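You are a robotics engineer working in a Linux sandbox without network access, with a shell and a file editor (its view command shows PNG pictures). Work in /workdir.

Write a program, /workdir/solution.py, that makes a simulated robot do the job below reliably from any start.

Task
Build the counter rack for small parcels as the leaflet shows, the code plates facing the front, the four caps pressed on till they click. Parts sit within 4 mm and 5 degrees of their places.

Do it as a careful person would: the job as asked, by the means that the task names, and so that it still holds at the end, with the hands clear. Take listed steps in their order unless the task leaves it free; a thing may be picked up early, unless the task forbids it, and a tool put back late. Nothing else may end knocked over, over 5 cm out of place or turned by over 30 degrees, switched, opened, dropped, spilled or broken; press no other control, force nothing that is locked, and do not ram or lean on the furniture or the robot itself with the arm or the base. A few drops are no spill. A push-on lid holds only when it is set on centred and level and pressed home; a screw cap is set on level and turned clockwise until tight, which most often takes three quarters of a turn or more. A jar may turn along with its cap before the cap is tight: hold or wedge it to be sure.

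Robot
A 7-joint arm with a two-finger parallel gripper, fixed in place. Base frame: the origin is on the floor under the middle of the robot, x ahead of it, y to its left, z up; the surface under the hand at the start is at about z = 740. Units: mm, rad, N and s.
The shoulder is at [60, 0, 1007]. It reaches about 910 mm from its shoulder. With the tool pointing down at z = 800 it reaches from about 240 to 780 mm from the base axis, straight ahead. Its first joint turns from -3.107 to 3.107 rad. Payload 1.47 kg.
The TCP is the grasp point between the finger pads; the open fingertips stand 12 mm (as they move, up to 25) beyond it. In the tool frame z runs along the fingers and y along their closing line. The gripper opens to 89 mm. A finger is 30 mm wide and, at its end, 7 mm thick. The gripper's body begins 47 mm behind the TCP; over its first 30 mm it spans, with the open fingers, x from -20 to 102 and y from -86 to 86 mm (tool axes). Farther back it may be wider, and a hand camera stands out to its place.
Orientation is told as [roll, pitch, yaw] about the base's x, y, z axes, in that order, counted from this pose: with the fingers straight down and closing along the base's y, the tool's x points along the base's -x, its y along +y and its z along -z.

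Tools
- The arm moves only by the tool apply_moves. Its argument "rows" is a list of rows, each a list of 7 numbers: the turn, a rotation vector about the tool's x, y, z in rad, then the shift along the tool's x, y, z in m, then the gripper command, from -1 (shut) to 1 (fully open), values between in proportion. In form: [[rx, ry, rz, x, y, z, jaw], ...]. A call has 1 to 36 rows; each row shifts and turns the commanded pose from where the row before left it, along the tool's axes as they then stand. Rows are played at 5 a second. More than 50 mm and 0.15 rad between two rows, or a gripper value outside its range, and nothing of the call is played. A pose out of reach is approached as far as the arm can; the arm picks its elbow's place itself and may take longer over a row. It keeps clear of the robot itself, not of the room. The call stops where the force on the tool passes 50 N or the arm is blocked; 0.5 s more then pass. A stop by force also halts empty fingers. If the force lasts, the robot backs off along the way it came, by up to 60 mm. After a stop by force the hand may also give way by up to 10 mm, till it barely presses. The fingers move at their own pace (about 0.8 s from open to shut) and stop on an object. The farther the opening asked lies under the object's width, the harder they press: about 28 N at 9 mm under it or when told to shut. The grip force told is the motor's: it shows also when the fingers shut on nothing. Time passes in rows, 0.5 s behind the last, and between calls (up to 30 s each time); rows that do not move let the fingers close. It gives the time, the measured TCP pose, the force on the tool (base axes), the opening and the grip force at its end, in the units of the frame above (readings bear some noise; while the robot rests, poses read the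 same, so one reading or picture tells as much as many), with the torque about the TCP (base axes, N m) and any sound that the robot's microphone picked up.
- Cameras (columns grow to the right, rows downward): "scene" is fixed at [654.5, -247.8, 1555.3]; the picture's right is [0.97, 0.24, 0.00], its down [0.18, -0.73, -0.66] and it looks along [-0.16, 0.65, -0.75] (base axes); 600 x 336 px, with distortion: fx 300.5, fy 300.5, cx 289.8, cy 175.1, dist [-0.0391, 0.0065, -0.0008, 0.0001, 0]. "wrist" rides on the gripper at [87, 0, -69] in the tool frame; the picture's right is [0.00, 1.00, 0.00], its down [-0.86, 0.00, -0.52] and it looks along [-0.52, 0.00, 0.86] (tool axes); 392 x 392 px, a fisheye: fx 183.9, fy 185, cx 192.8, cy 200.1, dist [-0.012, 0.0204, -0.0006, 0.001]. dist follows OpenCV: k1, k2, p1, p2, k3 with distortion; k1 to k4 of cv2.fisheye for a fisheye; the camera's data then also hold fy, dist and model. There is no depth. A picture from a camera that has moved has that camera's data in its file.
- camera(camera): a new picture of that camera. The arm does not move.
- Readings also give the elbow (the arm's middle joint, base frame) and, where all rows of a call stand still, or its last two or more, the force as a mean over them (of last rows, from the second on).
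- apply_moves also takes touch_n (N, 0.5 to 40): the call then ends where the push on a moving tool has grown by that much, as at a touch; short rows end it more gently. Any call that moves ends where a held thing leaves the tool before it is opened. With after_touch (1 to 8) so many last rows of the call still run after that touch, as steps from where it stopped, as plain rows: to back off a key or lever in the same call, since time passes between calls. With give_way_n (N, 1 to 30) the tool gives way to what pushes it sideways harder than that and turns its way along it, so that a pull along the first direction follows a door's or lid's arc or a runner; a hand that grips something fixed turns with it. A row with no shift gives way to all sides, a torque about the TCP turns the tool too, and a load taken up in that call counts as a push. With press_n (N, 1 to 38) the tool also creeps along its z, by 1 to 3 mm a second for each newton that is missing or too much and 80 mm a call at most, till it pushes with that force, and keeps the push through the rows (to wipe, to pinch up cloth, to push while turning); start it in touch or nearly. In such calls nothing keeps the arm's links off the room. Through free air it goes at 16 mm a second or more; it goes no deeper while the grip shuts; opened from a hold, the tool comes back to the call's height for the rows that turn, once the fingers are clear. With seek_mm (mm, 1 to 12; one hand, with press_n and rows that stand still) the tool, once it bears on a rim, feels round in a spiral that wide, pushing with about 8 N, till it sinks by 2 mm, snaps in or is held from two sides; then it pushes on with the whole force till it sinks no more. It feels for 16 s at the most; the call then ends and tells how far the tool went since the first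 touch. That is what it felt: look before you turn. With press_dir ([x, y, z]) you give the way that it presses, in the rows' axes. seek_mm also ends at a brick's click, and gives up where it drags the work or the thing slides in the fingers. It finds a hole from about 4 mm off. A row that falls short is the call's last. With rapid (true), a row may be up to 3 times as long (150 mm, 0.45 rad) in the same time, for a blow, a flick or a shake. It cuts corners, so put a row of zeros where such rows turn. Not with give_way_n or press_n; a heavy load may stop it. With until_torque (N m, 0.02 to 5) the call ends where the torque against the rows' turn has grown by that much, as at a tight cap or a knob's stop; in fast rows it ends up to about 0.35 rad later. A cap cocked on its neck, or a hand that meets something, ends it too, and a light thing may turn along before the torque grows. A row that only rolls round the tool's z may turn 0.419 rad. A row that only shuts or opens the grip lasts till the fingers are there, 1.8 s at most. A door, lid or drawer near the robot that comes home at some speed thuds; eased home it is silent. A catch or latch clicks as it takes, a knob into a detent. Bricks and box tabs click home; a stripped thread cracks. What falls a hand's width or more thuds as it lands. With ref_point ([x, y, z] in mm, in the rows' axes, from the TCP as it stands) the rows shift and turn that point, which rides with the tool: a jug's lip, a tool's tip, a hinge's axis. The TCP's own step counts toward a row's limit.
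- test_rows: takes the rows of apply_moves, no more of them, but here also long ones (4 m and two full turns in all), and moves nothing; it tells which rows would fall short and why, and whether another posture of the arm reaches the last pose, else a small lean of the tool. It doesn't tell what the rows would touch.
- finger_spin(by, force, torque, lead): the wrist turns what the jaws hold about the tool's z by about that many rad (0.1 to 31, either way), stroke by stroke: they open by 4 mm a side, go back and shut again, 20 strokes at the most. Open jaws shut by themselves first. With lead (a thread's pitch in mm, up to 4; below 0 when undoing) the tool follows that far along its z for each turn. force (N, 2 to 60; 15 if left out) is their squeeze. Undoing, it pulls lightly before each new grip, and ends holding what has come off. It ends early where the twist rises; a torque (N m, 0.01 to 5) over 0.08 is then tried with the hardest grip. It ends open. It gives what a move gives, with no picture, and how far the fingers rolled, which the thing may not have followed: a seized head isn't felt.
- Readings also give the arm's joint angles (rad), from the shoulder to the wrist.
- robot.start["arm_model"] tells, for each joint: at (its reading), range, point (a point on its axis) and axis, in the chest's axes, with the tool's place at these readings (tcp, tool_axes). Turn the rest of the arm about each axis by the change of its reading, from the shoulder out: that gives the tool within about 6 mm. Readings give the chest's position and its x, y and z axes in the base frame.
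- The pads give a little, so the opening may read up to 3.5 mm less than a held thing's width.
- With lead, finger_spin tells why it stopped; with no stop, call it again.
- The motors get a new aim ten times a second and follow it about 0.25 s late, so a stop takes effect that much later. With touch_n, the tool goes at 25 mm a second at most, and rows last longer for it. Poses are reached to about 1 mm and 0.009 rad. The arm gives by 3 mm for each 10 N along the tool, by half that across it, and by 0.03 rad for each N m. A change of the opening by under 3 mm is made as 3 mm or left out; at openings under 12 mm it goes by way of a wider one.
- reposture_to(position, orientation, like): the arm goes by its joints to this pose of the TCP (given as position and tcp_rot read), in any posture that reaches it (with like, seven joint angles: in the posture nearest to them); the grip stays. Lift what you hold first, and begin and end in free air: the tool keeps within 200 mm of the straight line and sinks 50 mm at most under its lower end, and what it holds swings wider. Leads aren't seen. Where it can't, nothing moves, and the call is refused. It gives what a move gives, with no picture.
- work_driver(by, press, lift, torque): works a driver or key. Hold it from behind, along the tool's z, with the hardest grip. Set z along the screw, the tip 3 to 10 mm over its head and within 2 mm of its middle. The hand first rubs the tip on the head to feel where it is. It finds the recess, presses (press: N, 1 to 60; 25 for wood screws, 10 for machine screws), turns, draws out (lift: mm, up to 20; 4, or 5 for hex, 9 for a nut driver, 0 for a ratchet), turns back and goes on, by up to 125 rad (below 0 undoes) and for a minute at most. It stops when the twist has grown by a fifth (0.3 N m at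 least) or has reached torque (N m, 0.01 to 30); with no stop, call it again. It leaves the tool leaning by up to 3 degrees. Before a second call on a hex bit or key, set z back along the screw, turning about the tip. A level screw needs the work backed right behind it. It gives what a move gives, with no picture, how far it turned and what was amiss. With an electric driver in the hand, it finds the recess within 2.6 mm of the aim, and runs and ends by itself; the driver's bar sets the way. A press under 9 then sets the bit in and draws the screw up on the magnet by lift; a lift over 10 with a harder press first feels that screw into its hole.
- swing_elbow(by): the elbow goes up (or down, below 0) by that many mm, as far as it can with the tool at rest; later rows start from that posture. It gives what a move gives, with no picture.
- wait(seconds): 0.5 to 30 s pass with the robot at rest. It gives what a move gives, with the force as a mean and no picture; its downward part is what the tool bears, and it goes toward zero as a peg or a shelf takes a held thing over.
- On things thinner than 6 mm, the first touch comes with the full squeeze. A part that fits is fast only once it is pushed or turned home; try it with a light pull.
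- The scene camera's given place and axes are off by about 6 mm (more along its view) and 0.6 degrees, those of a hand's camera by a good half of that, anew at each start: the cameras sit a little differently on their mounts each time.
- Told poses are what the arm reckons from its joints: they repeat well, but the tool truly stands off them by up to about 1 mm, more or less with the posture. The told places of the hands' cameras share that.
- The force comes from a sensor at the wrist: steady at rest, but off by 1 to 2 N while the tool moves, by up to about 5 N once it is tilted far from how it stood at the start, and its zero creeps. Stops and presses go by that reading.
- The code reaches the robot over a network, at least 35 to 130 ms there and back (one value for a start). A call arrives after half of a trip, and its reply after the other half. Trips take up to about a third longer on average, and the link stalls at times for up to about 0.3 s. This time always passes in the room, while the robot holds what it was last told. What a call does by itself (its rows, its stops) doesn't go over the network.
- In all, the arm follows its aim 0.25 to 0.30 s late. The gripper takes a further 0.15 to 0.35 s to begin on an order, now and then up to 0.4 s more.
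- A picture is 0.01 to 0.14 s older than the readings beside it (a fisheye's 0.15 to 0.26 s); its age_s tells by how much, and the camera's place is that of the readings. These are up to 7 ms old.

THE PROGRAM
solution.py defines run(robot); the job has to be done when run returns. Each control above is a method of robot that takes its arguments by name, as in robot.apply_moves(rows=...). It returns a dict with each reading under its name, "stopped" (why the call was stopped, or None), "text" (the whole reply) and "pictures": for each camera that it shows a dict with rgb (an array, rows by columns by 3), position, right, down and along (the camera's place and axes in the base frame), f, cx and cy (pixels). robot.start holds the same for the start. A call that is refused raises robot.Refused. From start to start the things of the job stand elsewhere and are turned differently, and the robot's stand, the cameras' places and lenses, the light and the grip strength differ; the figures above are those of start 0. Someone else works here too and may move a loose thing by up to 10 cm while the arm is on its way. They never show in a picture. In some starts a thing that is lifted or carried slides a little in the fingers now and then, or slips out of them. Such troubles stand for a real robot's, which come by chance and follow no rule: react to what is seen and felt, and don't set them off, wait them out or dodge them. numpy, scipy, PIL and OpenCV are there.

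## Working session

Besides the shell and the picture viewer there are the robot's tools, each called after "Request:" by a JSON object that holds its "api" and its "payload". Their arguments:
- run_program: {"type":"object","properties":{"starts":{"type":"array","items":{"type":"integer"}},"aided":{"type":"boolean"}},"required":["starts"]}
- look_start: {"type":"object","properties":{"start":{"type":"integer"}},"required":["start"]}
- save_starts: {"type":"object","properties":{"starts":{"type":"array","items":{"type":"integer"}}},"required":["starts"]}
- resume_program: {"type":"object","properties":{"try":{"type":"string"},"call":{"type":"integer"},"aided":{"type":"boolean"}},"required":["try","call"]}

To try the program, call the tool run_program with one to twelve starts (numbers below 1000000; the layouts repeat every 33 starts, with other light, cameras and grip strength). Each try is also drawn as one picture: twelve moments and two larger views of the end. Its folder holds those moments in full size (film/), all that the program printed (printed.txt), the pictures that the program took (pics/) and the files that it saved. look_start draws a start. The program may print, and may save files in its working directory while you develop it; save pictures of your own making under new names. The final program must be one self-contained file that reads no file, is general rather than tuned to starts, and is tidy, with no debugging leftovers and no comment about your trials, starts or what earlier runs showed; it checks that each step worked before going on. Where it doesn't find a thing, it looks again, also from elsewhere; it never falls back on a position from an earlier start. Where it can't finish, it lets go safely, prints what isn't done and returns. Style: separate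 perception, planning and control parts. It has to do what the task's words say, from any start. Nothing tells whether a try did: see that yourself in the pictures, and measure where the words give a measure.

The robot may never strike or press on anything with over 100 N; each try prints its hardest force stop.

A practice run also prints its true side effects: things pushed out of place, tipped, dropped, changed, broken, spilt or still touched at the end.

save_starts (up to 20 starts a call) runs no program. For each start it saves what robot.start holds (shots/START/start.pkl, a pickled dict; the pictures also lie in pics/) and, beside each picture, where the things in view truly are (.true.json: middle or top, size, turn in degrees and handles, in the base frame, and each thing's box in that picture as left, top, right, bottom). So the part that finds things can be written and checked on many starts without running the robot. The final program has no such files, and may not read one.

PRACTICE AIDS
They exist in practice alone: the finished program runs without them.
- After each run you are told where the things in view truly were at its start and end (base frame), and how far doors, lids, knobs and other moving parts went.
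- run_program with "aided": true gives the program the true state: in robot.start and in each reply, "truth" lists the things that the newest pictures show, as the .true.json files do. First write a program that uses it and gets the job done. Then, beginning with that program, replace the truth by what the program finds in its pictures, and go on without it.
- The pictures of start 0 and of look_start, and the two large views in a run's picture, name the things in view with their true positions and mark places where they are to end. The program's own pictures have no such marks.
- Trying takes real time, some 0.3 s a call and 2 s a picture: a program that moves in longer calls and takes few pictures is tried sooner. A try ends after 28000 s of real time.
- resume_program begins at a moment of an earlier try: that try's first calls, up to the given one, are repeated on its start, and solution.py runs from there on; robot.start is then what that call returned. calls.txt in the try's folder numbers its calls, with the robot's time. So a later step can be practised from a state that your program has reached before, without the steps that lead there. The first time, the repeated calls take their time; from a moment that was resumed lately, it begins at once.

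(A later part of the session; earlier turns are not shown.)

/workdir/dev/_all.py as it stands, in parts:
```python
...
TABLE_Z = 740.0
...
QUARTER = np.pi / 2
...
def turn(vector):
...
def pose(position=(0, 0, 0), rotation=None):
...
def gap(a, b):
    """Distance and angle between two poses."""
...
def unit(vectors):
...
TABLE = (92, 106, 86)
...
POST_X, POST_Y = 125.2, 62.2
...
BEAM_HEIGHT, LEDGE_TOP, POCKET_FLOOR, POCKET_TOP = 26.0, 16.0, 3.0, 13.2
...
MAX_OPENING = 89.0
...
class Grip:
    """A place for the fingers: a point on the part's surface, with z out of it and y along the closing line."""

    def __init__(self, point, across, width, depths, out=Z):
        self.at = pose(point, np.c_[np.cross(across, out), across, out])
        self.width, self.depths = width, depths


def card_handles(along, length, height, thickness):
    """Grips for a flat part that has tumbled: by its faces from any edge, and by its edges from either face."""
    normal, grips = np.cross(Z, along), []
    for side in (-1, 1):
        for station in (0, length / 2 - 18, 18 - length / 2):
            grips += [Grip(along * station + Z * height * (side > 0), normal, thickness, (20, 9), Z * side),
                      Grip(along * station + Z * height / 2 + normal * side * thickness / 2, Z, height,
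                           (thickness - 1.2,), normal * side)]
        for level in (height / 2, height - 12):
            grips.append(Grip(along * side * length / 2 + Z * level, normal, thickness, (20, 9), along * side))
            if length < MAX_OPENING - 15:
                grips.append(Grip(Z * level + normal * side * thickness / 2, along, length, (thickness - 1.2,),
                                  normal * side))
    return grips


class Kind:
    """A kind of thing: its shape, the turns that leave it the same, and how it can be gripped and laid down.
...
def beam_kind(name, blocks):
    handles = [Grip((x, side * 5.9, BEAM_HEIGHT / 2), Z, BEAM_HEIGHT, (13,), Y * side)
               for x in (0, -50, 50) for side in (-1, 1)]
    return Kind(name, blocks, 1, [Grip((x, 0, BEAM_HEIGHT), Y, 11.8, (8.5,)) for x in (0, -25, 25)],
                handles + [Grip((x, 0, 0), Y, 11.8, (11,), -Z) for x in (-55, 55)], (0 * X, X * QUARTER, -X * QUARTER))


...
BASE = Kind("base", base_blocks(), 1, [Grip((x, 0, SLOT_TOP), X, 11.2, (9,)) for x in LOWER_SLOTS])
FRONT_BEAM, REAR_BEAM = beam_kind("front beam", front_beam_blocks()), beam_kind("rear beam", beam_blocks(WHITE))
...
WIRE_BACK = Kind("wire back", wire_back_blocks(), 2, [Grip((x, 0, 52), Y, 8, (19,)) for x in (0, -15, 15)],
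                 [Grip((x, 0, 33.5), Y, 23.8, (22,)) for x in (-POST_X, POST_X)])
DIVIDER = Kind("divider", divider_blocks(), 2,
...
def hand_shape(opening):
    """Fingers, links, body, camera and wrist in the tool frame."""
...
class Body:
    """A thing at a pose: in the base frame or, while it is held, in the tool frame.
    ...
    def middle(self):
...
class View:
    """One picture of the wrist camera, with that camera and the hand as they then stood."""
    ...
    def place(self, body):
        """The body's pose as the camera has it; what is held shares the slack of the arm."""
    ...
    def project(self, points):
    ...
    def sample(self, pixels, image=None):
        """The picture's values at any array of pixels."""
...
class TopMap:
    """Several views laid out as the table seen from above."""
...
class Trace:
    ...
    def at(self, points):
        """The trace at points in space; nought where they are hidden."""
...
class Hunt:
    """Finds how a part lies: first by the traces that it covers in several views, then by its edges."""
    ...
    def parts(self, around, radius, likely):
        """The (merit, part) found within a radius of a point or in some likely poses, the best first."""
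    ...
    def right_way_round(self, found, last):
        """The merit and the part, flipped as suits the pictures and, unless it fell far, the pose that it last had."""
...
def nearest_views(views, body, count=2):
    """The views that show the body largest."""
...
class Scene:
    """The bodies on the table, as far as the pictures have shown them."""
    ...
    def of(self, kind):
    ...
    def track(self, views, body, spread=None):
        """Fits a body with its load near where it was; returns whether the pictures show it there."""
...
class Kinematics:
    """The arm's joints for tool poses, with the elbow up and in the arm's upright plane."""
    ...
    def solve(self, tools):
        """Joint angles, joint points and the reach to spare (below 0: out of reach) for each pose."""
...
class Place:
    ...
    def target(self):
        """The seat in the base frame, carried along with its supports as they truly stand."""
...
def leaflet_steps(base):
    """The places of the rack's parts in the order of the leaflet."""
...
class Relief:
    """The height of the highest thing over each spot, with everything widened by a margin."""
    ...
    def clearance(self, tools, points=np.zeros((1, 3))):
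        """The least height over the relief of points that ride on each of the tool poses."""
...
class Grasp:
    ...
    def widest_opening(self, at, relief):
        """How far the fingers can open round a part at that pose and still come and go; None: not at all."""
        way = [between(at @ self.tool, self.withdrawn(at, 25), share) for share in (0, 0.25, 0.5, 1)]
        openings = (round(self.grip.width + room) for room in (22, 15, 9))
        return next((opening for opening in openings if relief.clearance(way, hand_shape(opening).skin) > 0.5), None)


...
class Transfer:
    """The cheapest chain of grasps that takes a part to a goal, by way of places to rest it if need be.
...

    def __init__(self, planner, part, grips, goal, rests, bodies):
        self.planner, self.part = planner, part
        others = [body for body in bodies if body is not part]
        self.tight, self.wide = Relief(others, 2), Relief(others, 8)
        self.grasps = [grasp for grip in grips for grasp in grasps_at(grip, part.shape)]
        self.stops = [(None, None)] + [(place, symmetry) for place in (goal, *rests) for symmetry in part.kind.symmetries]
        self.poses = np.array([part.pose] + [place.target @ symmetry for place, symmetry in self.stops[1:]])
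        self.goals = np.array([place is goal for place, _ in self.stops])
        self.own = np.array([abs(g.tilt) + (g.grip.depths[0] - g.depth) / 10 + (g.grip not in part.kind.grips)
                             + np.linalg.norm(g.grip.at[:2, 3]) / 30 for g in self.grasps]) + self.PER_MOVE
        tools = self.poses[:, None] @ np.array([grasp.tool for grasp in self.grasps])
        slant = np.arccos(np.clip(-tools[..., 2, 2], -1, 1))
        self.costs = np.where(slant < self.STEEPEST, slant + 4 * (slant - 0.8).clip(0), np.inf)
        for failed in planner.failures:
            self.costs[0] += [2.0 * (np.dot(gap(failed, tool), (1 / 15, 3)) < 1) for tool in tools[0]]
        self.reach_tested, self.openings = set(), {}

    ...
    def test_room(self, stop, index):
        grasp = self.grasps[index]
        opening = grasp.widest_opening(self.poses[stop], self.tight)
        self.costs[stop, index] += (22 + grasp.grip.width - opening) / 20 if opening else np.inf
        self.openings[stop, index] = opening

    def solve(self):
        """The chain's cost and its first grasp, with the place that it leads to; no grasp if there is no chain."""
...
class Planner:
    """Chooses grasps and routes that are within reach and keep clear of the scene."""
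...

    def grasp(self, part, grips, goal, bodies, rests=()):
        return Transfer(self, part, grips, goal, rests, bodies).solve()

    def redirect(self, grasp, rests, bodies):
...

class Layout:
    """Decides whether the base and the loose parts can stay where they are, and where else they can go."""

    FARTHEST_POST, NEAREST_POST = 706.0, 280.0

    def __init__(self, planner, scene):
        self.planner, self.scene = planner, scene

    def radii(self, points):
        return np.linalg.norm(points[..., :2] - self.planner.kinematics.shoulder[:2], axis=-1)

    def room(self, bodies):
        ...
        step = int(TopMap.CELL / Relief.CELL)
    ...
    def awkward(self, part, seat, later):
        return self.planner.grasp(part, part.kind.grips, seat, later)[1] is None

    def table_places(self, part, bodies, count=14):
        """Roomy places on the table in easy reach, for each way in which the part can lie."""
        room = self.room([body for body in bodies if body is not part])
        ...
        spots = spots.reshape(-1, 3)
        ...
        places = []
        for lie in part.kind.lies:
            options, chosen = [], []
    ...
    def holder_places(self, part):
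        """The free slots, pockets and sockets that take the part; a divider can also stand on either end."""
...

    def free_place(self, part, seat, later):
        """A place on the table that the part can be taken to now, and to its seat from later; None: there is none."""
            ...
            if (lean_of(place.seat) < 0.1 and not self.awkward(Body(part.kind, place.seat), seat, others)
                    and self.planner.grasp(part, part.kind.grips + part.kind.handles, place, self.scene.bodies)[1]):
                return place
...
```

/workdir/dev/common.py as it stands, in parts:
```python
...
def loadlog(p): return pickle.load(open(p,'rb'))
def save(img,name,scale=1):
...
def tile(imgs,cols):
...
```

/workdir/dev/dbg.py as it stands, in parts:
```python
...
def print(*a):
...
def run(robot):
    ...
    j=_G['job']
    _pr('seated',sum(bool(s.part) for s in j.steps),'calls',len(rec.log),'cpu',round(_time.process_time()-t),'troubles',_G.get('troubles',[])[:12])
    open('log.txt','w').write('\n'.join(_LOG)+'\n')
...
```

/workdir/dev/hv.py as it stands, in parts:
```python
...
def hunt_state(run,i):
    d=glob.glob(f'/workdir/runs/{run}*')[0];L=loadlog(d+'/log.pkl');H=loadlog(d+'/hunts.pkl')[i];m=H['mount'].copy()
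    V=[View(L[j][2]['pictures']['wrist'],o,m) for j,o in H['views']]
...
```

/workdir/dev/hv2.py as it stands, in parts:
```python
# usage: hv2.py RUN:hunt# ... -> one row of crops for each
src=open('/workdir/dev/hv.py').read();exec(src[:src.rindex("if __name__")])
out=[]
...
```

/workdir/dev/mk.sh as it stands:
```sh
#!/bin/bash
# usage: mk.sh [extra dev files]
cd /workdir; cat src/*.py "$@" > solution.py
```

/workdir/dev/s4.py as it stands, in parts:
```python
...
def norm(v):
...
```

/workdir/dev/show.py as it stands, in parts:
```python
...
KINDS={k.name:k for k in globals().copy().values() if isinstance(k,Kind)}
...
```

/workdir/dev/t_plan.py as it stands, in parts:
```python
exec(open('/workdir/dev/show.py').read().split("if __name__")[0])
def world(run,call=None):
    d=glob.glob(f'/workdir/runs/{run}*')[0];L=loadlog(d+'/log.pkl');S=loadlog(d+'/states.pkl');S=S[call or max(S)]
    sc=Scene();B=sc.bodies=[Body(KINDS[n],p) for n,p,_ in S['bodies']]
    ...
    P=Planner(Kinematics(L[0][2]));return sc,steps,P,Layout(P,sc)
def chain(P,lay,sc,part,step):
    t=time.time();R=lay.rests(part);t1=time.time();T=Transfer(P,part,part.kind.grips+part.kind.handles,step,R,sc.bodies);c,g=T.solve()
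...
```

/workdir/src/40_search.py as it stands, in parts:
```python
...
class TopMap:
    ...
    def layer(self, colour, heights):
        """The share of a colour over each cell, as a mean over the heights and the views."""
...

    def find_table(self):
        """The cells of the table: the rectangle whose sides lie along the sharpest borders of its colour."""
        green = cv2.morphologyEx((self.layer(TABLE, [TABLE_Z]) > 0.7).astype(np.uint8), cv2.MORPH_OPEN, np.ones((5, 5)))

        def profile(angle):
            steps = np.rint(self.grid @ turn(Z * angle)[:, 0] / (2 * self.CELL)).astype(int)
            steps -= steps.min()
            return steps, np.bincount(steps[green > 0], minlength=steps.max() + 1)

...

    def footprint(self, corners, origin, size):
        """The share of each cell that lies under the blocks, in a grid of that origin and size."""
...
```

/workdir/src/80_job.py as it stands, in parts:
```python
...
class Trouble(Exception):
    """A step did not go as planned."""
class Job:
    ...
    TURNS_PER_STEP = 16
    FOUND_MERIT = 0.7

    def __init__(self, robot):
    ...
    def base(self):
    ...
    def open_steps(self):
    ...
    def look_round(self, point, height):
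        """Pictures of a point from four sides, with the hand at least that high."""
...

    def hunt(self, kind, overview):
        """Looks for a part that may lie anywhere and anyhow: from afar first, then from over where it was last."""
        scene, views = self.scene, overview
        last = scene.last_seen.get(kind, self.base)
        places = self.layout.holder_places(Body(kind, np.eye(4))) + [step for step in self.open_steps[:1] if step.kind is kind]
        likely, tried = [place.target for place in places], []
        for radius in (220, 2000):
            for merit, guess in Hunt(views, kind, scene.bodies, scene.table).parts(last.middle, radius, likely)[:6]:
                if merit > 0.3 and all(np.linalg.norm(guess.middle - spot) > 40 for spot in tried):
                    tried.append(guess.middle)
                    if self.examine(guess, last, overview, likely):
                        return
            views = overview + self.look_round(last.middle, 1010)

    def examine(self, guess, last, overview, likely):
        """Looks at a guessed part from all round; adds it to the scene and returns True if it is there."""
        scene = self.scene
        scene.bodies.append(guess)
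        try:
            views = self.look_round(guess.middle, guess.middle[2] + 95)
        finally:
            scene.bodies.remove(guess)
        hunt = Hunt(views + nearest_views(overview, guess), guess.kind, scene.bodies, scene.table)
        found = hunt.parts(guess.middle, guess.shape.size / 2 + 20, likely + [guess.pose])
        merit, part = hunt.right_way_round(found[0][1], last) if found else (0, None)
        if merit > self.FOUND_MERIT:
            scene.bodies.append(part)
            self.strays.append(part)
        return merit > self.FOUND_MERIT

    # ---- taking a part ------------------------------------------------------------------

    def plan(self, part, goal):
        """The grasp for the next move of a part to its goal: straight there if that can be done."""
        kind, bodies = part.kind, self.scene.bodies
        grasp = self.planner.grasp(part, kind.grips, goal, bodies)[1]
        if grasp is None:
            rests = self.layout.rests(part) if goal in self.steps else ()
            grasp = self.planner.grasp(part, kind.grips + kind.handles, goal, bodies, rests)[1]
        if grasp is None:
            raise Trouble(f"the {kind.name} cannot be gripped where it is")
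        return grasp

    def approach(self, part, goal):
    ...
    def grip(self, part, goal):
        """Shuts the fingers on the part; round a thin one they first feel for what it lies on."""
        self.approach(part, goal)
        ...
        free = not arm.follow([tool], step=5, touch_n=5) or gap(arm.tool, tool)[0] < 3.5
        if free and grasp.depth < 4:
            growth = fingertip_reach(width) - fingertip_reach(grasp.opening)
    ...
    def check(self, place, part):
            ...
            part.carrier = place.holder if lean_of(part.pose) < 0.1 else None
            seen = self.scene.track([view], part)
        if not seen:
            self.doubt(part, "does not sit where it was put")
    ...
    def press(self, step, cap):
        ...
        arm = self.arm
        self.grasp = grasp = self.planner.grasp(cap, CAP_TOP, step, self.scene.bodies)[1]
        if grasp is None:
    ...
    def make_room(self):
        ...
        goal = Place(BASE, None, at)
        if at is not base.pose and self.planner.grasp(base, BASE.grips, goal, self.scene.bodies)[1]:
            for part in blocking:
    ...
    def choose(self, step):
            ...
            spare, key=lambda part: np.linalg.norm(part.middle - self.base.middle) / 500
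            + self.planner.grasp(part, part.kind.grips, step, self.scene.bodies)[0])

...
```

```bash
cd /workdir && cat > dev/t_top.py <<'E'
exec(open('/workdir/dev/show.py').read().split("if __name__")[0])
def top_of(run):
    d=glob.glob(f'/workdir/runs/{run}')[0];L=loadlog(d+'/log.pkl')
    cams=[i for i in range(len(L)) if L[i][0]=='camera'][:5]
    return TopMap([View(L[i][2]['pictures']['wrist'],89,np.zeros(6)) for i in cams])
def picture(top):
    tot=np.zeros((*top.grid.shape[:2],3),np.float32)
    for v,w in zip(top.views,top.weights):
        s=w>0;tot[s]+=w[s,None]**2*v.sample(v.project(top.grid[s]+Z*TABLE_Z),v.image)
    im=(tot/(sum(w**2 for w in top.weights)[...,None]+1e-6)*1.4).clip(0,255).astype(np.uint8)
    im[cv2.morphologyEx(top.table,cv2.MORPH_GRADIENT,np.ones((3,3)))>0]=(255,0,255)
    return im[::-1]
if __name__=='__main__':
    save(tile([picture(top_of(r)) for r in sys.argv[1:]],4),'a.png')
E
python dev/t_top.py 029_start11 029_start5 029_start17 029_start20; ls runs | tr '\n' ' '
```

```text
003_start27 004_start0 005_start0 006_start0 007_start0 008_start0 009_start1 009_start11 009_start12 009_start13 009_start19 009_start22 009_start25 009_start27 009_start28 009_start3 009_start30 009_start6 010_start0 011_start0 012_start0 013_start0 014_start0 015_start0 016_start0 017_start0 018_start2 018_start4 018_start5 018_start7 019_start1 019_start10 019_start2 019_start3 019_start4 019_start5 019_start8 019_start9 020_start3 020_start8 020_start9 021_start4 021_start5 021_start8 022_start8 023_start8 024_start8 025_start0 025_start14 025_start15 025_start16 026_start15 027_start15 028_start15 029_start0 029_start11 029_start17 029_start18 029_start20 029_start5 
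```

View /workdir/dev/a.png

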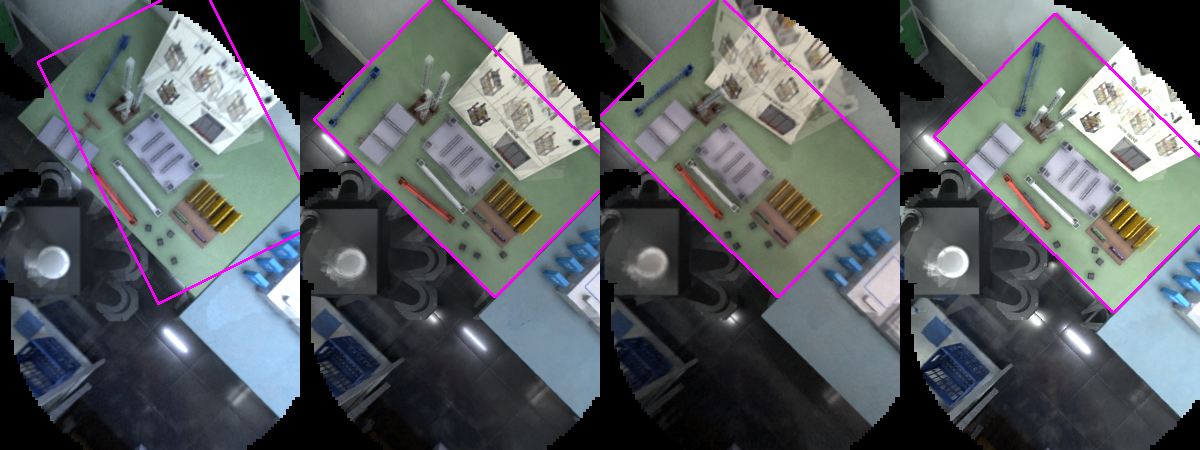

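```bash
cd /workdir && python - <<'E'
import sys,re
p='src/40_search.py';s=open(p).read()
a=s.index('    def find_table(self):');b=s.index('    def footprint(')
s=s[:a]+'''    def find_table(self):
        """The cells of the table: the hull of the largest patch of its colour, across what lies on it."""
        green = cv2.morphologyEx((self.layer(TABLE, [TABLE_Z]) > 0.6).astype(np.uint8), cv2.MORPH_OPEN, np.ones((4, 4)))
        patches = cv2.connectedComponents(cv2.dilate(green, np.ones((13, 13))))[1] * green
        cells = np.argwhere(patches == np.bincount(patches[green > 0], minlength=1).argmax())[:, ::-1]
        return cv2.fillConvexPoly(np.zeros_like(green), cv2.convexHull(cells.astype(np.int32)), 1)

'''+s[b:]
open(p,'w').write(s)
E
sed -i 's/save(tile(\[picture(top_of(r)) for r in sys.argv\[1:\]\],4)/save(tile([picture(top_of(r))[:330] for r in sys.argv[1:]],6)/' dev/t_top.py; cat dev/common.py | head -20; python dev/t_top.py 029_start{11,5,17,20,18,0} 025_start{14,15,16} 021_start{4,8} 019_start{1,2,3,9,10} 018_start7 009_start{11,12,13,19,22,25,27}
```

```text
import sys,pickle,glob,json,os,time
sys.path.insert(0,'/workdir')
src=''.join(open(f).read() for f in sorted(glob.glob('/workdir/src/*.py')))
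exec(compile(src,'/workdir/dev/_all.py','exec'));open('/workdir/dev/_all.py','w').write(src)
np.set_printoptions(precision=2,suppress=True,linewidth=170)
def loadlog(p): return pickle.load(open(p,'rb'))
def save(img,name,scale=1):
    img=np.clip(img,0,255).astype(np.uint8)
    if scale!=1: img=cv2.resize(img,None,fx=scale,fy=scale,interpolation=cv2.INTER_CUBIC)
    cv2.imwrite('/workdir/dev/'+name,img[...,::-1] if img.ndim==3 else img)
def tile(imgs,cols):
    h=max(i.shape[0] for i in imgs);w=max(i.shape[1] for i in imgs)
    rows=-(-len(imgs)//cols);out=np.zeros((rows*h,cols*w,3),np.float32)
    for k,i in enumerate(imgs):
        if i.ndim==2:i=np.repeat(i[...,None],3,2)
        out[k//cols*h:k//cols*h+i.shape[0],k%cols*w:k%cols*w+i.shape[1]]=i
    return out
def survey_views(n):
    L=loadlog(f'/workdir/runs/009_start{n}/log.pkl');m=np.zeros(6)
    return [View(l[2]['pictures']['wrist'],89,m) for l in L if l[0]=='camera' and l[1]['camera']=='wrist'],L
```

View /workdir/dev/a.png

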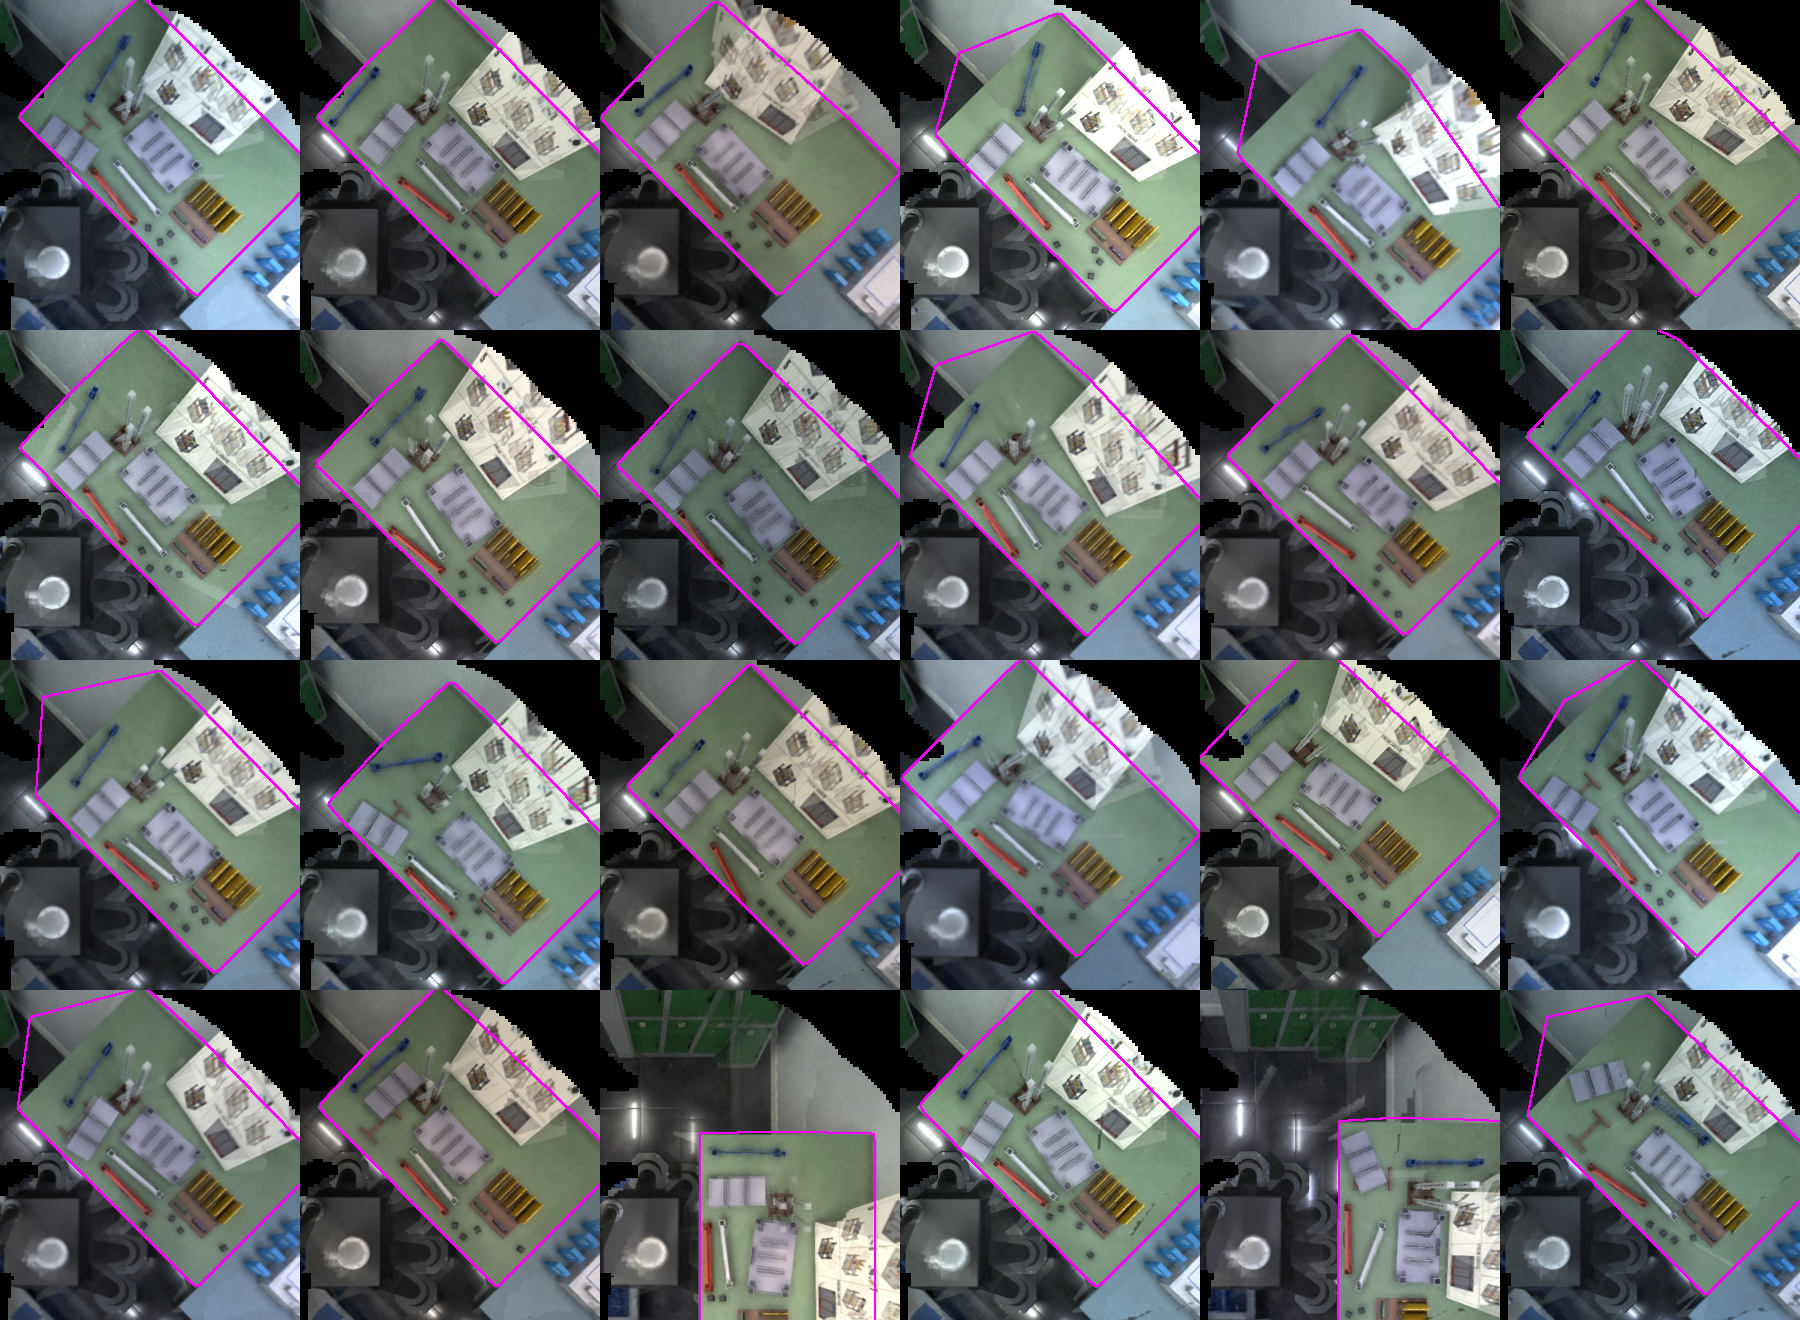

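```bash
cd /workdir && python - <<'E'
import sys,re
p='src/40_search.py';s=open(p).read()
a=s.index('    def find_table(self):');b=s.index('    def footprint(')
s=s[:a]+'''    def find_table(self):
        """The cells of the table: a rectangle round its colour, square to the longest side of that colour's hull."""
        green = cv2.morphologyEx((self.layer(TABLE, [TABLE_Z]) > 0.65).astype(np.uint8), cv2.MORPH_OPEN, np.ones((4, 4)))
        patches = cv2.connectedComponents(cv2.dilate(green, np.ones((13, 13))))[1] * green
        green = patches == np.bincount(patches[green > 0], minlength=1).argmax()
        hull = cv2.approxPolyDP(cv2.convexHull(self.grid[green][:, :2].astype(np.float32)), 10, True)[:, 0] @ [1, 1j]
        side = max(hull - np.roll(hull, 1), key=abs)
        table = np.ones(green.shape, np.uint8)
        for angle in np.angle([side, side * 1j]):
            steps = np.rint(self.grid @ turn(Z * angle)[:, 0] / (2 * self.CELL)).astype(int)
            counts = np.bincount(steps[green] - steps.min())
            full = np.flatnonzero(counts >= 0.2 * counts.max()) + steps.min()
            table &= (steps >= full[0]) & (steps <= full[-1])
        return table

'''+s[b:]
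open(p,'w').write(s)
E
sed -i 's/picture(top_of(r))\[:330\]/cv2.resize(picture(top_of(r))[:400],None,fx=.6,fy=.6,interpolation=cv2.INTER_AREA)/; s/\],6)/],8)/' dev/t_top.py; python dev/t_top.py 029_start{11,5,17,20,18,0} 025_start{14,15,16} 021_start{4,8} 019_start{1,2,3,9,10} 018_start7 009_start{11,12,13,19,22,25,27,28,30,6}
```

```text
(no output)
```

View /workdir/dev/a.png

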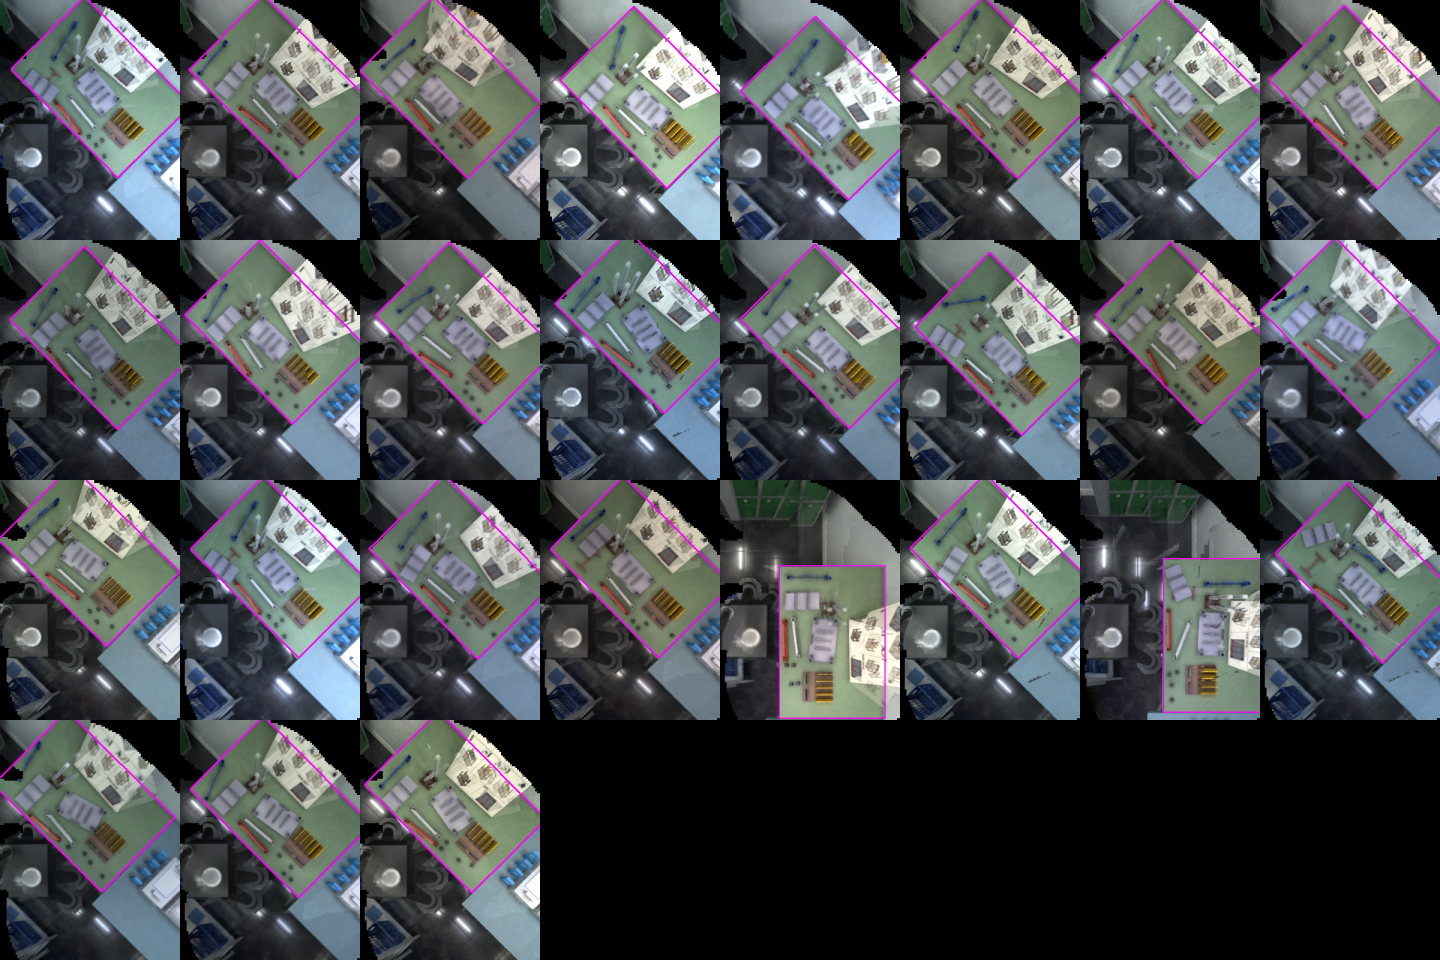

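```bash
cd /workdir && python - <<'E'
import sys
sys.path.insert(0,'/workdir/dev'); from ed import sub
sub('20','''    def __init__(self, point, across, width, depths, out=Z):
        self.at = pose(point, np.c_[np.cross(across, out), across, out])
        self.width, self.depths = width, depths
''','''    def __init__(self, point, across, width, depths, out=Z, on_edges=False):
        self.at = pose(point, np.c_[np.cross(across, out), across, out])
        self.width, self.depths, self.on_edges = width, depths, on_edges
''')
sub('20','''                           (thickness - 1.2,), normal * side)]''','''                           (thickness - 1.2,), normal * side, True)]''')
sub('20','''                                  normal * side))
    return grips
''','''                                  normal * side, True))
    return grips


def slanted_handles(part):
    """Grips by the edges of a flat part that lies askew, with the fingers closing level."""
    shape, grips = part.shape, []
    size = shape.high - shape.low
    for along in np.delete(np.eye(3), size.argmin(), 0) if size.min() < 5 else ():
        across = unit(np.cross(part.pose[2, :3], along))
        out = np.cross(along, across)
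        width, height = size @ np.abs(across), size @ np.abs(out)
        if width < MAX_OPENING - 15 and abs(out[size.argmin()]) > 0.72:
            grips += [Grip(shape.middle + along * station + out * height / 2, across, width, (height - 1.2,), out, True)
                      for station in np.linspace(-1, 1, 7) * (size @ along / 2 - 8)]
    return grips


def sleeve_handles(levels, depth):
    """Grips on a sleeve's shoulder, closing along the part, by which it can be rolled over."""
    return [Grip((x, side * 11.9, level), X, 23.8, (depth,), Y * side)
            for x in (-POST_X, POST_X) for side in (-1, 1) for level in levels]
''')
sub('20','''               for x in (0, -50, 50) for side in (-1, 1)]
    return Kind(name, blocks, 1, [Grip((x, 0, BEAM_HEIGHT), Y, 11.8, (8.5,)) for x in (0, -25, 25)],
                handles + [Grip((x, 0, 0), Y, 11.8, (11,), -Z) for x in (-55, 55)], (0 * X, X * QUARTER, -X * QUARTER))''',
'''               for x in (0, -50, 50, -90, 90) for side in (-1, 1)]
    handles += [Grip((x, 0, 0), Y, 11.8, (11,), -Z) for x in (-55, 55, -90, 90)]
    handles += [Grip((x, 0, BEAM_HEIGHT), Y, 11.8, (8.5,)) for x in (-55, 55, -90, 90)]
    return Kind(name, blocks, 1, [Grip((x, 0, BEAM_HEIGHT), Y, 11.8, (8.5,)) for x in (0, -25, 25)],
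                handles + sleeve_handles((3, BEAM_HEIGHT - 3), 5.2), (0 * X, X * QUARTER, -X * QUARTER))''')
sub('20','''                 [Grip((x, 0, 33.5), Y, 23.8, (22,)) for x in (-POST_X, POST_X)])''',
'''                 [Grip((x, 0, 33.5), Y, 23.8, (22,)) for x in (-POST_X, POST_X)] + sleeve_handles((25,), 9)
                 + [Grip((x, side * 4, 27.5), Z, 49, (11,), Y * side) for x in (0, -60, 60) for side in (-1, 1)],
                 (0 * X, X * QUARTER))''')
sub('60','''        openings = (round(self.grip.width + room) for room in (22, 15, 9))
        return next((opening for opening in openings if relief.clearance(way, hand_shape(opening).skin) > 0.5), None)''',
'''        if relief.clearance(way[0], hand_shape(round(self.grip.width + 2)).skin) < 0.2:
            return None
        openings = (round(self.grip.width + room) for room in (22, 15, 9, 6))
        return next((opening for opening in openings if relief.clearance(way, hand_shape(opening).skin) > 0.2), None)''')
sub('60','''    def __init__(self, planner, part, grips, goal, rests, bodies):''','''    def __init__(self, planner, part, grips, goals, rests, bodies):''')
sub('60','''        self.tight, self.wide = Relief(others, 2), Relief(others, 8)''','''        self.bare, self.tight, self.wide = (Relief(others, margin) for margin in (0, 2, 8))''')
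sub('60','''for place in (goal, *rests) for symmetry''','''for place in (*goals, *rests) for symmetry''')
sub('60','''np.array([place is goal for place, _ in self.stops])''','''np.array([place in goals for place, _ in self.stops])''')
sub('60','''        for failed in planner.failures:''','''        by_an_end = [abs(grasp.grip.at[0, 3]) > 60 for grasp in self.grasps]
        self.costs[np.ix_([bool(place and place.supports) for place, _ in self.stops], by_an_end)] = np.inf
        for failed in planner.failures:''')
sub('60','''        opening = grasp.widest_opening(self.poses[stop], self.tight)
        self.costs[stop, index] += (22 + grasp.grip.width - opening) / 20 if opening else np.inf
''','''        opening, toll = grasp.widest_opening(self.poses[stop], self.tight), 0
        if not opening and stop == 0 and self.part.carrier is None:
            opening, toll = grasp.widest_opening(self.poses[stop], self.bare), 8
        self.costs[stop, index] += toll + (22 + grasp.grip.width - opening) ** 2 / 200 if opening else np.inf
''')
sub('60','''    def grasp(self, part, grips, goal, bodies, rests=()):
        return Transfer(self, part, grips, goal, rests, bodies).solve()
''','''    def grasp(self, part, grips, goals, bodies, rests=()):
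        """The cost and the first grasp of the cheapest way to one of the goals."""
        return Transfer(self, part, grips, goals, rests, bodies).solve() if grips and goals else (np.inf, None)
''')
sub('65','part.kind.grips, seat, later)','part.kind.grips, [seat], later)')
sub('65','part.kind.handles, place, self','part.kind.handles, [place], self')
sub('65','''    def table_places(self, part, bodies, count=14):
        """Roomy places on the table in easy reach, for each way in which the part can lie."""''','''    def table_places(self, part, bodies, count=14, lies=None):
        """Roomy places on the table in easy reach, for each way in which the part can lie, or is to."""''')
sub('65','for lie in part.kind.lies:','for lie in lies or part.kind.lies:')
sub('80','''        kind, bodies = part.kind, self.scene.bodies
        grasp = self.planner.grasp(part, kind.grips, goal, bodies)[1]
        if grasp is None:
            rests = self.layout.rests(part) if goal in self.steps else ()
            grasp = self.planner.grasp(part, kind.grips + kind.handles, goal, bodies, rests)[1]
        if grasp is None:
            raise Trouble(f"the {kind.name} cannot be gripped where it is")
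        return grasp
''','''        grasp = self.layout.next_grasp(part, goal, goal in self.steps)
        if grasp is None:
            raise Trouble(f"the {part.kind.name} cannot be gripped where it is")
        return grasp
''')
sub('65','''    def free_place(''','''    def next_grasp(self, part, goal, by_rests):
        """The grasp for a part's next move: to its goal, to a rest on the way there, or just out onto the table."""
        kind, bodies = part.kind, self.scene.bodies
        cost, grasp = self.planner.grasp(part, kind.grips, [goal], bodies)
        if cost > self.EASY_COST:
            rests = self.rests(part) if by_rests else ()
            cost, grasp = self.planner.grasp(part, kind.grips + kind.handles, [goal], bodies, rests)
        if cost > self.HARD_COST and by_rests and not lies_level(part):
            places = self.table_places(part, bodies, lies=[part.pose[:3, :3]])
            grasp = self.planner.grasp(part, slanted_handles(part), places, bodies)[1] or grasp
        return grasp

    def free_place(''')
sub('65','''    FARTHEST_POST, NEAREST_POST = 706.0, 280.0
''','''    FARTHEST_POST, NEAREST_POST = 706.0, 280.0
    EASY_COST, HARD_COST = 11.0, 20.0
''')
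sub('65','''class Layout:
    """Decides whether the base and the loose parts can stay where they are, and where else they can go."""''','''def lies_level(part):
    return np.abs(part.pose[2, :3]).max() > 0.998


class Layout:
    """Decides whether the base and the loose parts can stay where they are, where else they can go, and how."""''')
sub('80','grasp.depth < 4:','grasp.grip.on_edges:')
sub('80','round a thin one they first feel','at the edges of a flat one they first feel')
sub('80','CAP_TOP, step, self','CAP_TOP, [step], self')
sub('80','BASE.grips, goal, self','BASE.grips, [goal], self')
sub('80','part.kind.grips, step, self','part.kind.grips, [step], self')
sub('80','''            seen = self.scene.track([view], part)
''','''            seen = lies_level(part) and self.scene.track([view], part)
''')
s=open('src/80_job.py').read()
a=s.index('    def hunt(self');b=s.index('    # ---- taking a part')
s=s[:a]+'''    def hunt(self, kind, overview):
        """Looks for a part that may lie anywhere and anyhow, till a find is sure; else it takes the likeliest."""
        merit, part = 0, None
        for find in self.finds(kind, overview):
            merit, part = max((merit, part), find, key=lambda entry: entry[0])
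            if merit > self.SURE_MERIT:
                break
        if merit > self.FAIR_MERIT:
            self.scene.bodies.append(part)
            self.strays.append(part)

    def finds(self, kind, overview):
        """Examines the places where a part seems to be: as seen from afar first, then from over where it was last."""
        scene, views = self.scene, overview
        last = scene.last_seen.get(kind, self.base)
        places = self.layout.holder_places(Body(kind, np.eye(4))) + [step for step in self.open_steps[:1] if step.kind is kind]
        likely, tried = [place.target for place in places], []
        for radius in (220, 2000):
            for merit, guess in Hunt(views, kind, scene.bodies, scene.table).parts(last.middle, radius, likely)[:6]:
                if merit > 0.3 and all(np.linalg.norm(guess.middle - spot) > 40 for spot in tried):
                    tried.append(guess.middle)
                    yield self.examine(guess, last, overview, likely)
            views = overview + self.look_round(last.middle, 1010) if radius < 2000 else views

    def examine(self, guess, last, overview, likely):
        """Looks at a guessed part from all round; returns the merit and the part as it is then found."""
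        scene = self.scene
        scene.bodies.append(guess)
        try:
            views = self.look_round(guess.middle, guess.middle[2] + 95)
        finally:
            scene.bodies.remove(guess)
        hunt = Hunt(views + nearest_views(overview, guess), guess.kind, scene.bodies, scene.table)
        found = hunt.parts(guess.middle, guess.shape.size / 2 + 20, likely + [guess.pose])
        return hunt.right_way_round(found[0][1], last) if found else (0, None)

'''+s[b:]
s=s.replace("    FOUND_MERIT = 0.7\n","    SURE_MERIT, FAIR_MERIT = 0.75, 0.5\n")
open('src/80_job.py','w').write(s)
E
cat > dev/t_res.py <<'E'
# usage: t_res.py RUN:hunt# ... -> what the planner would do with the found part
src=open('/workdir/dev/hv.py').read();exec(src[:src.rindex("if __name__")])
def setup(r,i):
    H,V,B,T=hunt_state(r,int(i));d=glob.glob(f'/workdir/runs/{r}*')[0];L=loadlog(d+'/log.pkl')
    sc=Scene();sc.bodies=B;sc.table=T;base=sc.of(BASE)[0];steps=leaflet_steps(base)
    for t in steps:
        for b in B:
            if b.kind is t.kind and b.carrier is None and gap(base.pose@t.seat,b.pose)[0]<6:t.part=b;b.carrier=base;t.symmetry=min(t.kind.symmetries,key=lambda y:gap(base.pose@t.seat@y,b.pose)[1]);break
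    part=Body(KINDS[H['kind']],H.get('final',H['found'][0][1]));B.append(part)
    P=Planner(Kinematics(L[0][2]));return sc,[t for t in steps if not t.part][0],P,Layout(P,sc),part
def tell(lay,part,step):
    t=time.time();g=lay.next_grasp(part,step,True)
    if g is None:print(part.kind.name,part.middle,part.pose[2,:3],'NONE %.1fs'%(time.time()-t));return
    pl=g.place;print(part.kind.name,part.middle.round(),part.pose[2,:3],'at',g.grip.at[:3,3].round(1),'w %.1f tilt %.0f depth %.1f open %d slant %.0f'%(g.grip.width,np.degrees(g.tilt),g.depth,g.opening,np.degrees(np.arccos(-(part.pose@g.tool)[2,2]))),'->','GOAL' if pl is step else pl.holder.kind.name if pl.holder else 'table',(pl.target@g.symmetry)[2,:3],'%.1fs'%(time.time()-t));return g
if __name__=='__main__':
    for a in sys.argv[1:]:
        sc,step,P,lay,part=setup(*a.split(':'));tell(lay,part,step)
E
python dev/t_res.py 029_start5:1 029_start11:7 029_start17:3 029_start17:1
cat > dev/t_plan2.py <<'E'
src=open('/workdir/dev/t_res.py').read();exec(src[:src.rindex("if __name__")])
src=open('/workdir/dev/t_plan.py').read();exec(src[src.index('def world'):src.index('def chain')])
run=sys.argv[1];d=glob.glob(f'/workdir/runs/{run}*')[0];S=loadlog(d+'/states.pkl');K={sum(i is not None for i,_ in v['steps']):k for k,v in S.items()}
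for n in map(int,sys.argv[2:]):
    sc,steps,P,lay=world(run,K[n]);step=steps[n]
    part=[b for b in sc.of(step.kind) if b.carrier is not step.holder][0];print('nominal cost %.1f'%P.grasp(part,part.kind.grips,[step],sc.bodies)[0]);part.carrier=None
    for lie in (X*QUARTER,-X*QUARTER,X*np.pi)[:3 if n<10 else 1] if step.kind in(FRONT_BEAM,REAR_BEAM,WIRE_BACK) else ():
        pl=lay.table_places(part,sc.bodies,lies=[turn(lie)]);print(len(pl),'places');part.pose=pl[0].target
        for _ in range(4):
            g=tell(lay,part,step)
            if g is None or g.place is step:break
            part.pose=g.place.target@g.symmetry
E
python dev/t_plan2.py 025_start15 1 4 8 9 10 11 14 15
```

```text
divider [612. 311. 754.] [-0.97  0.03  0.25] at [-1.6 32.  23. ] w 46.0 tilt 50 depth 1.9 open 52 slant 50 -> tray [-0.  1. -0.] 1.0s
divider [525. 411. 765.] [-0.94 -0.   -0.33] at [-8.6  0.  20. ] w 44.4 tilt 0 depth 17.0 open 53 slant 0 -> table [-0.94 -0.   -0.33] 2.2s
post [362. 508. 843.] [0. 0. 1.] at [  0.   0. 175.] w 16.0 tilt 0 depth 48.0 open 38 slant 0 -> GOAL [ 0. -0.  1.] 0.2s
green code plate [467. 236. 746.] [ 0.09 -1.    0.  ] at [ 0. -2. 18.] w 36.0 tilt 0 depth 2.7 open 58 slant 5 -> table [ 0. -1.  0.] 1.3s
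nominal cost 3.1
nominal cost 3.1
nominal cost 3.3
12 places
rear beam [350. 290. 752.] [0. 1. 0.] at [ 0.   5.9 13. ] w 26.0 tilt 0 depth 13.0 open 48 slant 0 -> table [0. 1. 0.] 2.2s
rear beam [ 90. 590. 752.] [0. 1. 0.] at [-125.2   11.9   23. ] w 23.8 tilt 50 depth 5.2 open 46 slant 50 -> table [0. 0. 1.] 1.2s
rear beam [ 90. 590. 753.] [0. 0. 1.] at [ 0.  0. 26.] w 11.8 tilt 0 depth 8.5 open 34 slant 0 -> GOAL [ 0. -0.  1.] 0.0s
12 places
rear beam [ 90. 590. 752.] [ 0. -1.  0.] at [ 0.  -5.9 13. ] w 26.0 tilt 0 depth 13.0 open 48 slant 0 -> table [ 0. -1.  0.] 2.0s
rear beam [350. 290. 752.] [ 0. -1.  0.] at [125.2 -11.9  23. ] w 23.8 tilt -40 depth 5.2 open 46 slant 40 -> table [0. 0. 1.] 1.1s
rear beam [ 90. 590. 753.] [0. 0. 1.] at [ 0.  0. 26.] w 11.8 tilt 0 depth 8.5 open 34 slant 0 -> GOAL [ 0. -0.  1.] 0.0s
12 places
rear beam [ 90. 590. 753.] [ 0.  0. -1.] at [125.2  11.9   3. ] w 23.8 tilt 50 depth 5.2 open 46 slant 40 -> table [0. 1. 0.] 2.8s
rear beam [ 90. 590. 752.] [0. 1. 0.] at [ 0.   5.9 13. ] w 26.0 tilt 0 depth 13.0 open 48 slant 0 -> table [0. 1. 0.] 1.9s
rear beam [350. 290. 752.] [0. 1. 0.] at [-125.2   11.9   23. ] w 23.8 tilt -40 depth 5.2 open 46 slant 40 -> table [0. 0. 1.] 1.1s
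rear beam [750. -10. 753.] [0. 0. 1.] at [ 0.  0. 26.] w 11.8 tilt 0 depth 8.5 open 34 slant 0 -> GOAL [ 0. -0.  1.] 0.0s
nominal cost 3.3
14 places
front beam [350. 230. 755.] [0. 1. 0.] at [ 0.   5.9 13. ] w 26.0 tilt 0 depth 13.0 open 48 slant 0 -> table [0. 1. 0.] 2.2s
front beam [330. 230. 755.] [0. 1. 0.] at [125.2  11.9  23. ] w 23.8 tilt -50 depth 5.2 open 46 slant 50 -> table [0. 0. 1.] 1.2s
front beam [ 90. 590. 753.] [0. 0. 1.] at [ 0.  0. 26.] w 11.8 tilt 0 depth 8.5 open 34 slant 0 -> GOAL [-0.  0.  1.] 0.0s
14 places
front beam [330. 250. 755.] [ 0. -1.  0.] at [125.2 -11.9  23. ] w 23.8 tilt -40 depth 5.2 open 46 slant 40 -> table [0. 0. 1.] 1.2s
front beam [ 90. 590. 753.] [0. 0. 1.] at [ 0.  0. 26.] w 11.8 tilt 0 depth 8.5 open 34 slant 0 -> GOAL [-0.  0.  1.] 0.0s
14 places
front beam [350. 250. 753.] [ 0.  0. -1.] at [-125.2   11.9    3. ] w 23.8 tilt 50 depth 5.2 open 46 slant 40 -> table [0. 1. 0.] 2.9s
front beam [ 90. 590. 755.] [0. 1. 0.] at [125.2  11.9  23. ] w 23.8 tilt -50 depth 5.2 open 46 slant 50 -> table [0. 0. 1.] 1.1s
front beam [ 90. 590. 753.] [0. 0. 1.] at [ 0.  0. 26.] w 11.8 tilt 0 depth 8.5 open 34 slant 0 -> GOAL [-0.  0.  1.] 0.0s
nominal cost 4.4
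nominal cost 4.5
nominal cost 3.8
14 places
wire back [170. 470. 752.] [0. 1. 0.] at [125.2  11.9  25. ] w 23.8 tilt -30 depth 9.0 open 46 slant 30 -> table [0. 0. 1.] 1.5s
wire back [190. 470. 766.] [0. 0. 1.] at [ 0.  0. 52.] w 8.0 tilt 0 depth 19.0 open 30 slant 0 -> GOAL [0. 0. 1.] 0.0s
nominal cost 3.1
```

```bash
cd /workdir && dev/mk.sh && python dev/lint.py && sed -i "s/_pr('seated',sum(bool(s.part) for s in j.steps),'calls',len(rec.log),'cpu',round(_time.process_time()-t),'troubles',_G.get('troubles',\[\])\[:12\])/_pr('seated',sum(bool(s.part) for s in j.steps),'calls',len(rec.log),'cpu',round(_time.process_time()-t),'troubles',[f'{k[:34]}*{v}' for k,v in collections.Counter(_G.get('troubles',[])).items()][:12])/" dev/dbg.py && dev/mk.sh dev/dbg.py && grep -c Counter solution.py
```

```text
UNUSED G run
attrs never read set()
unknown attrs {'start', 'reposture_to', 'Refused', 'default_rng', 'choice', 'permutation', 'apply_moves', 'swing_elbow', 'uniform'}
unused local candidates score
unused local candidates score
long [966]
2
```

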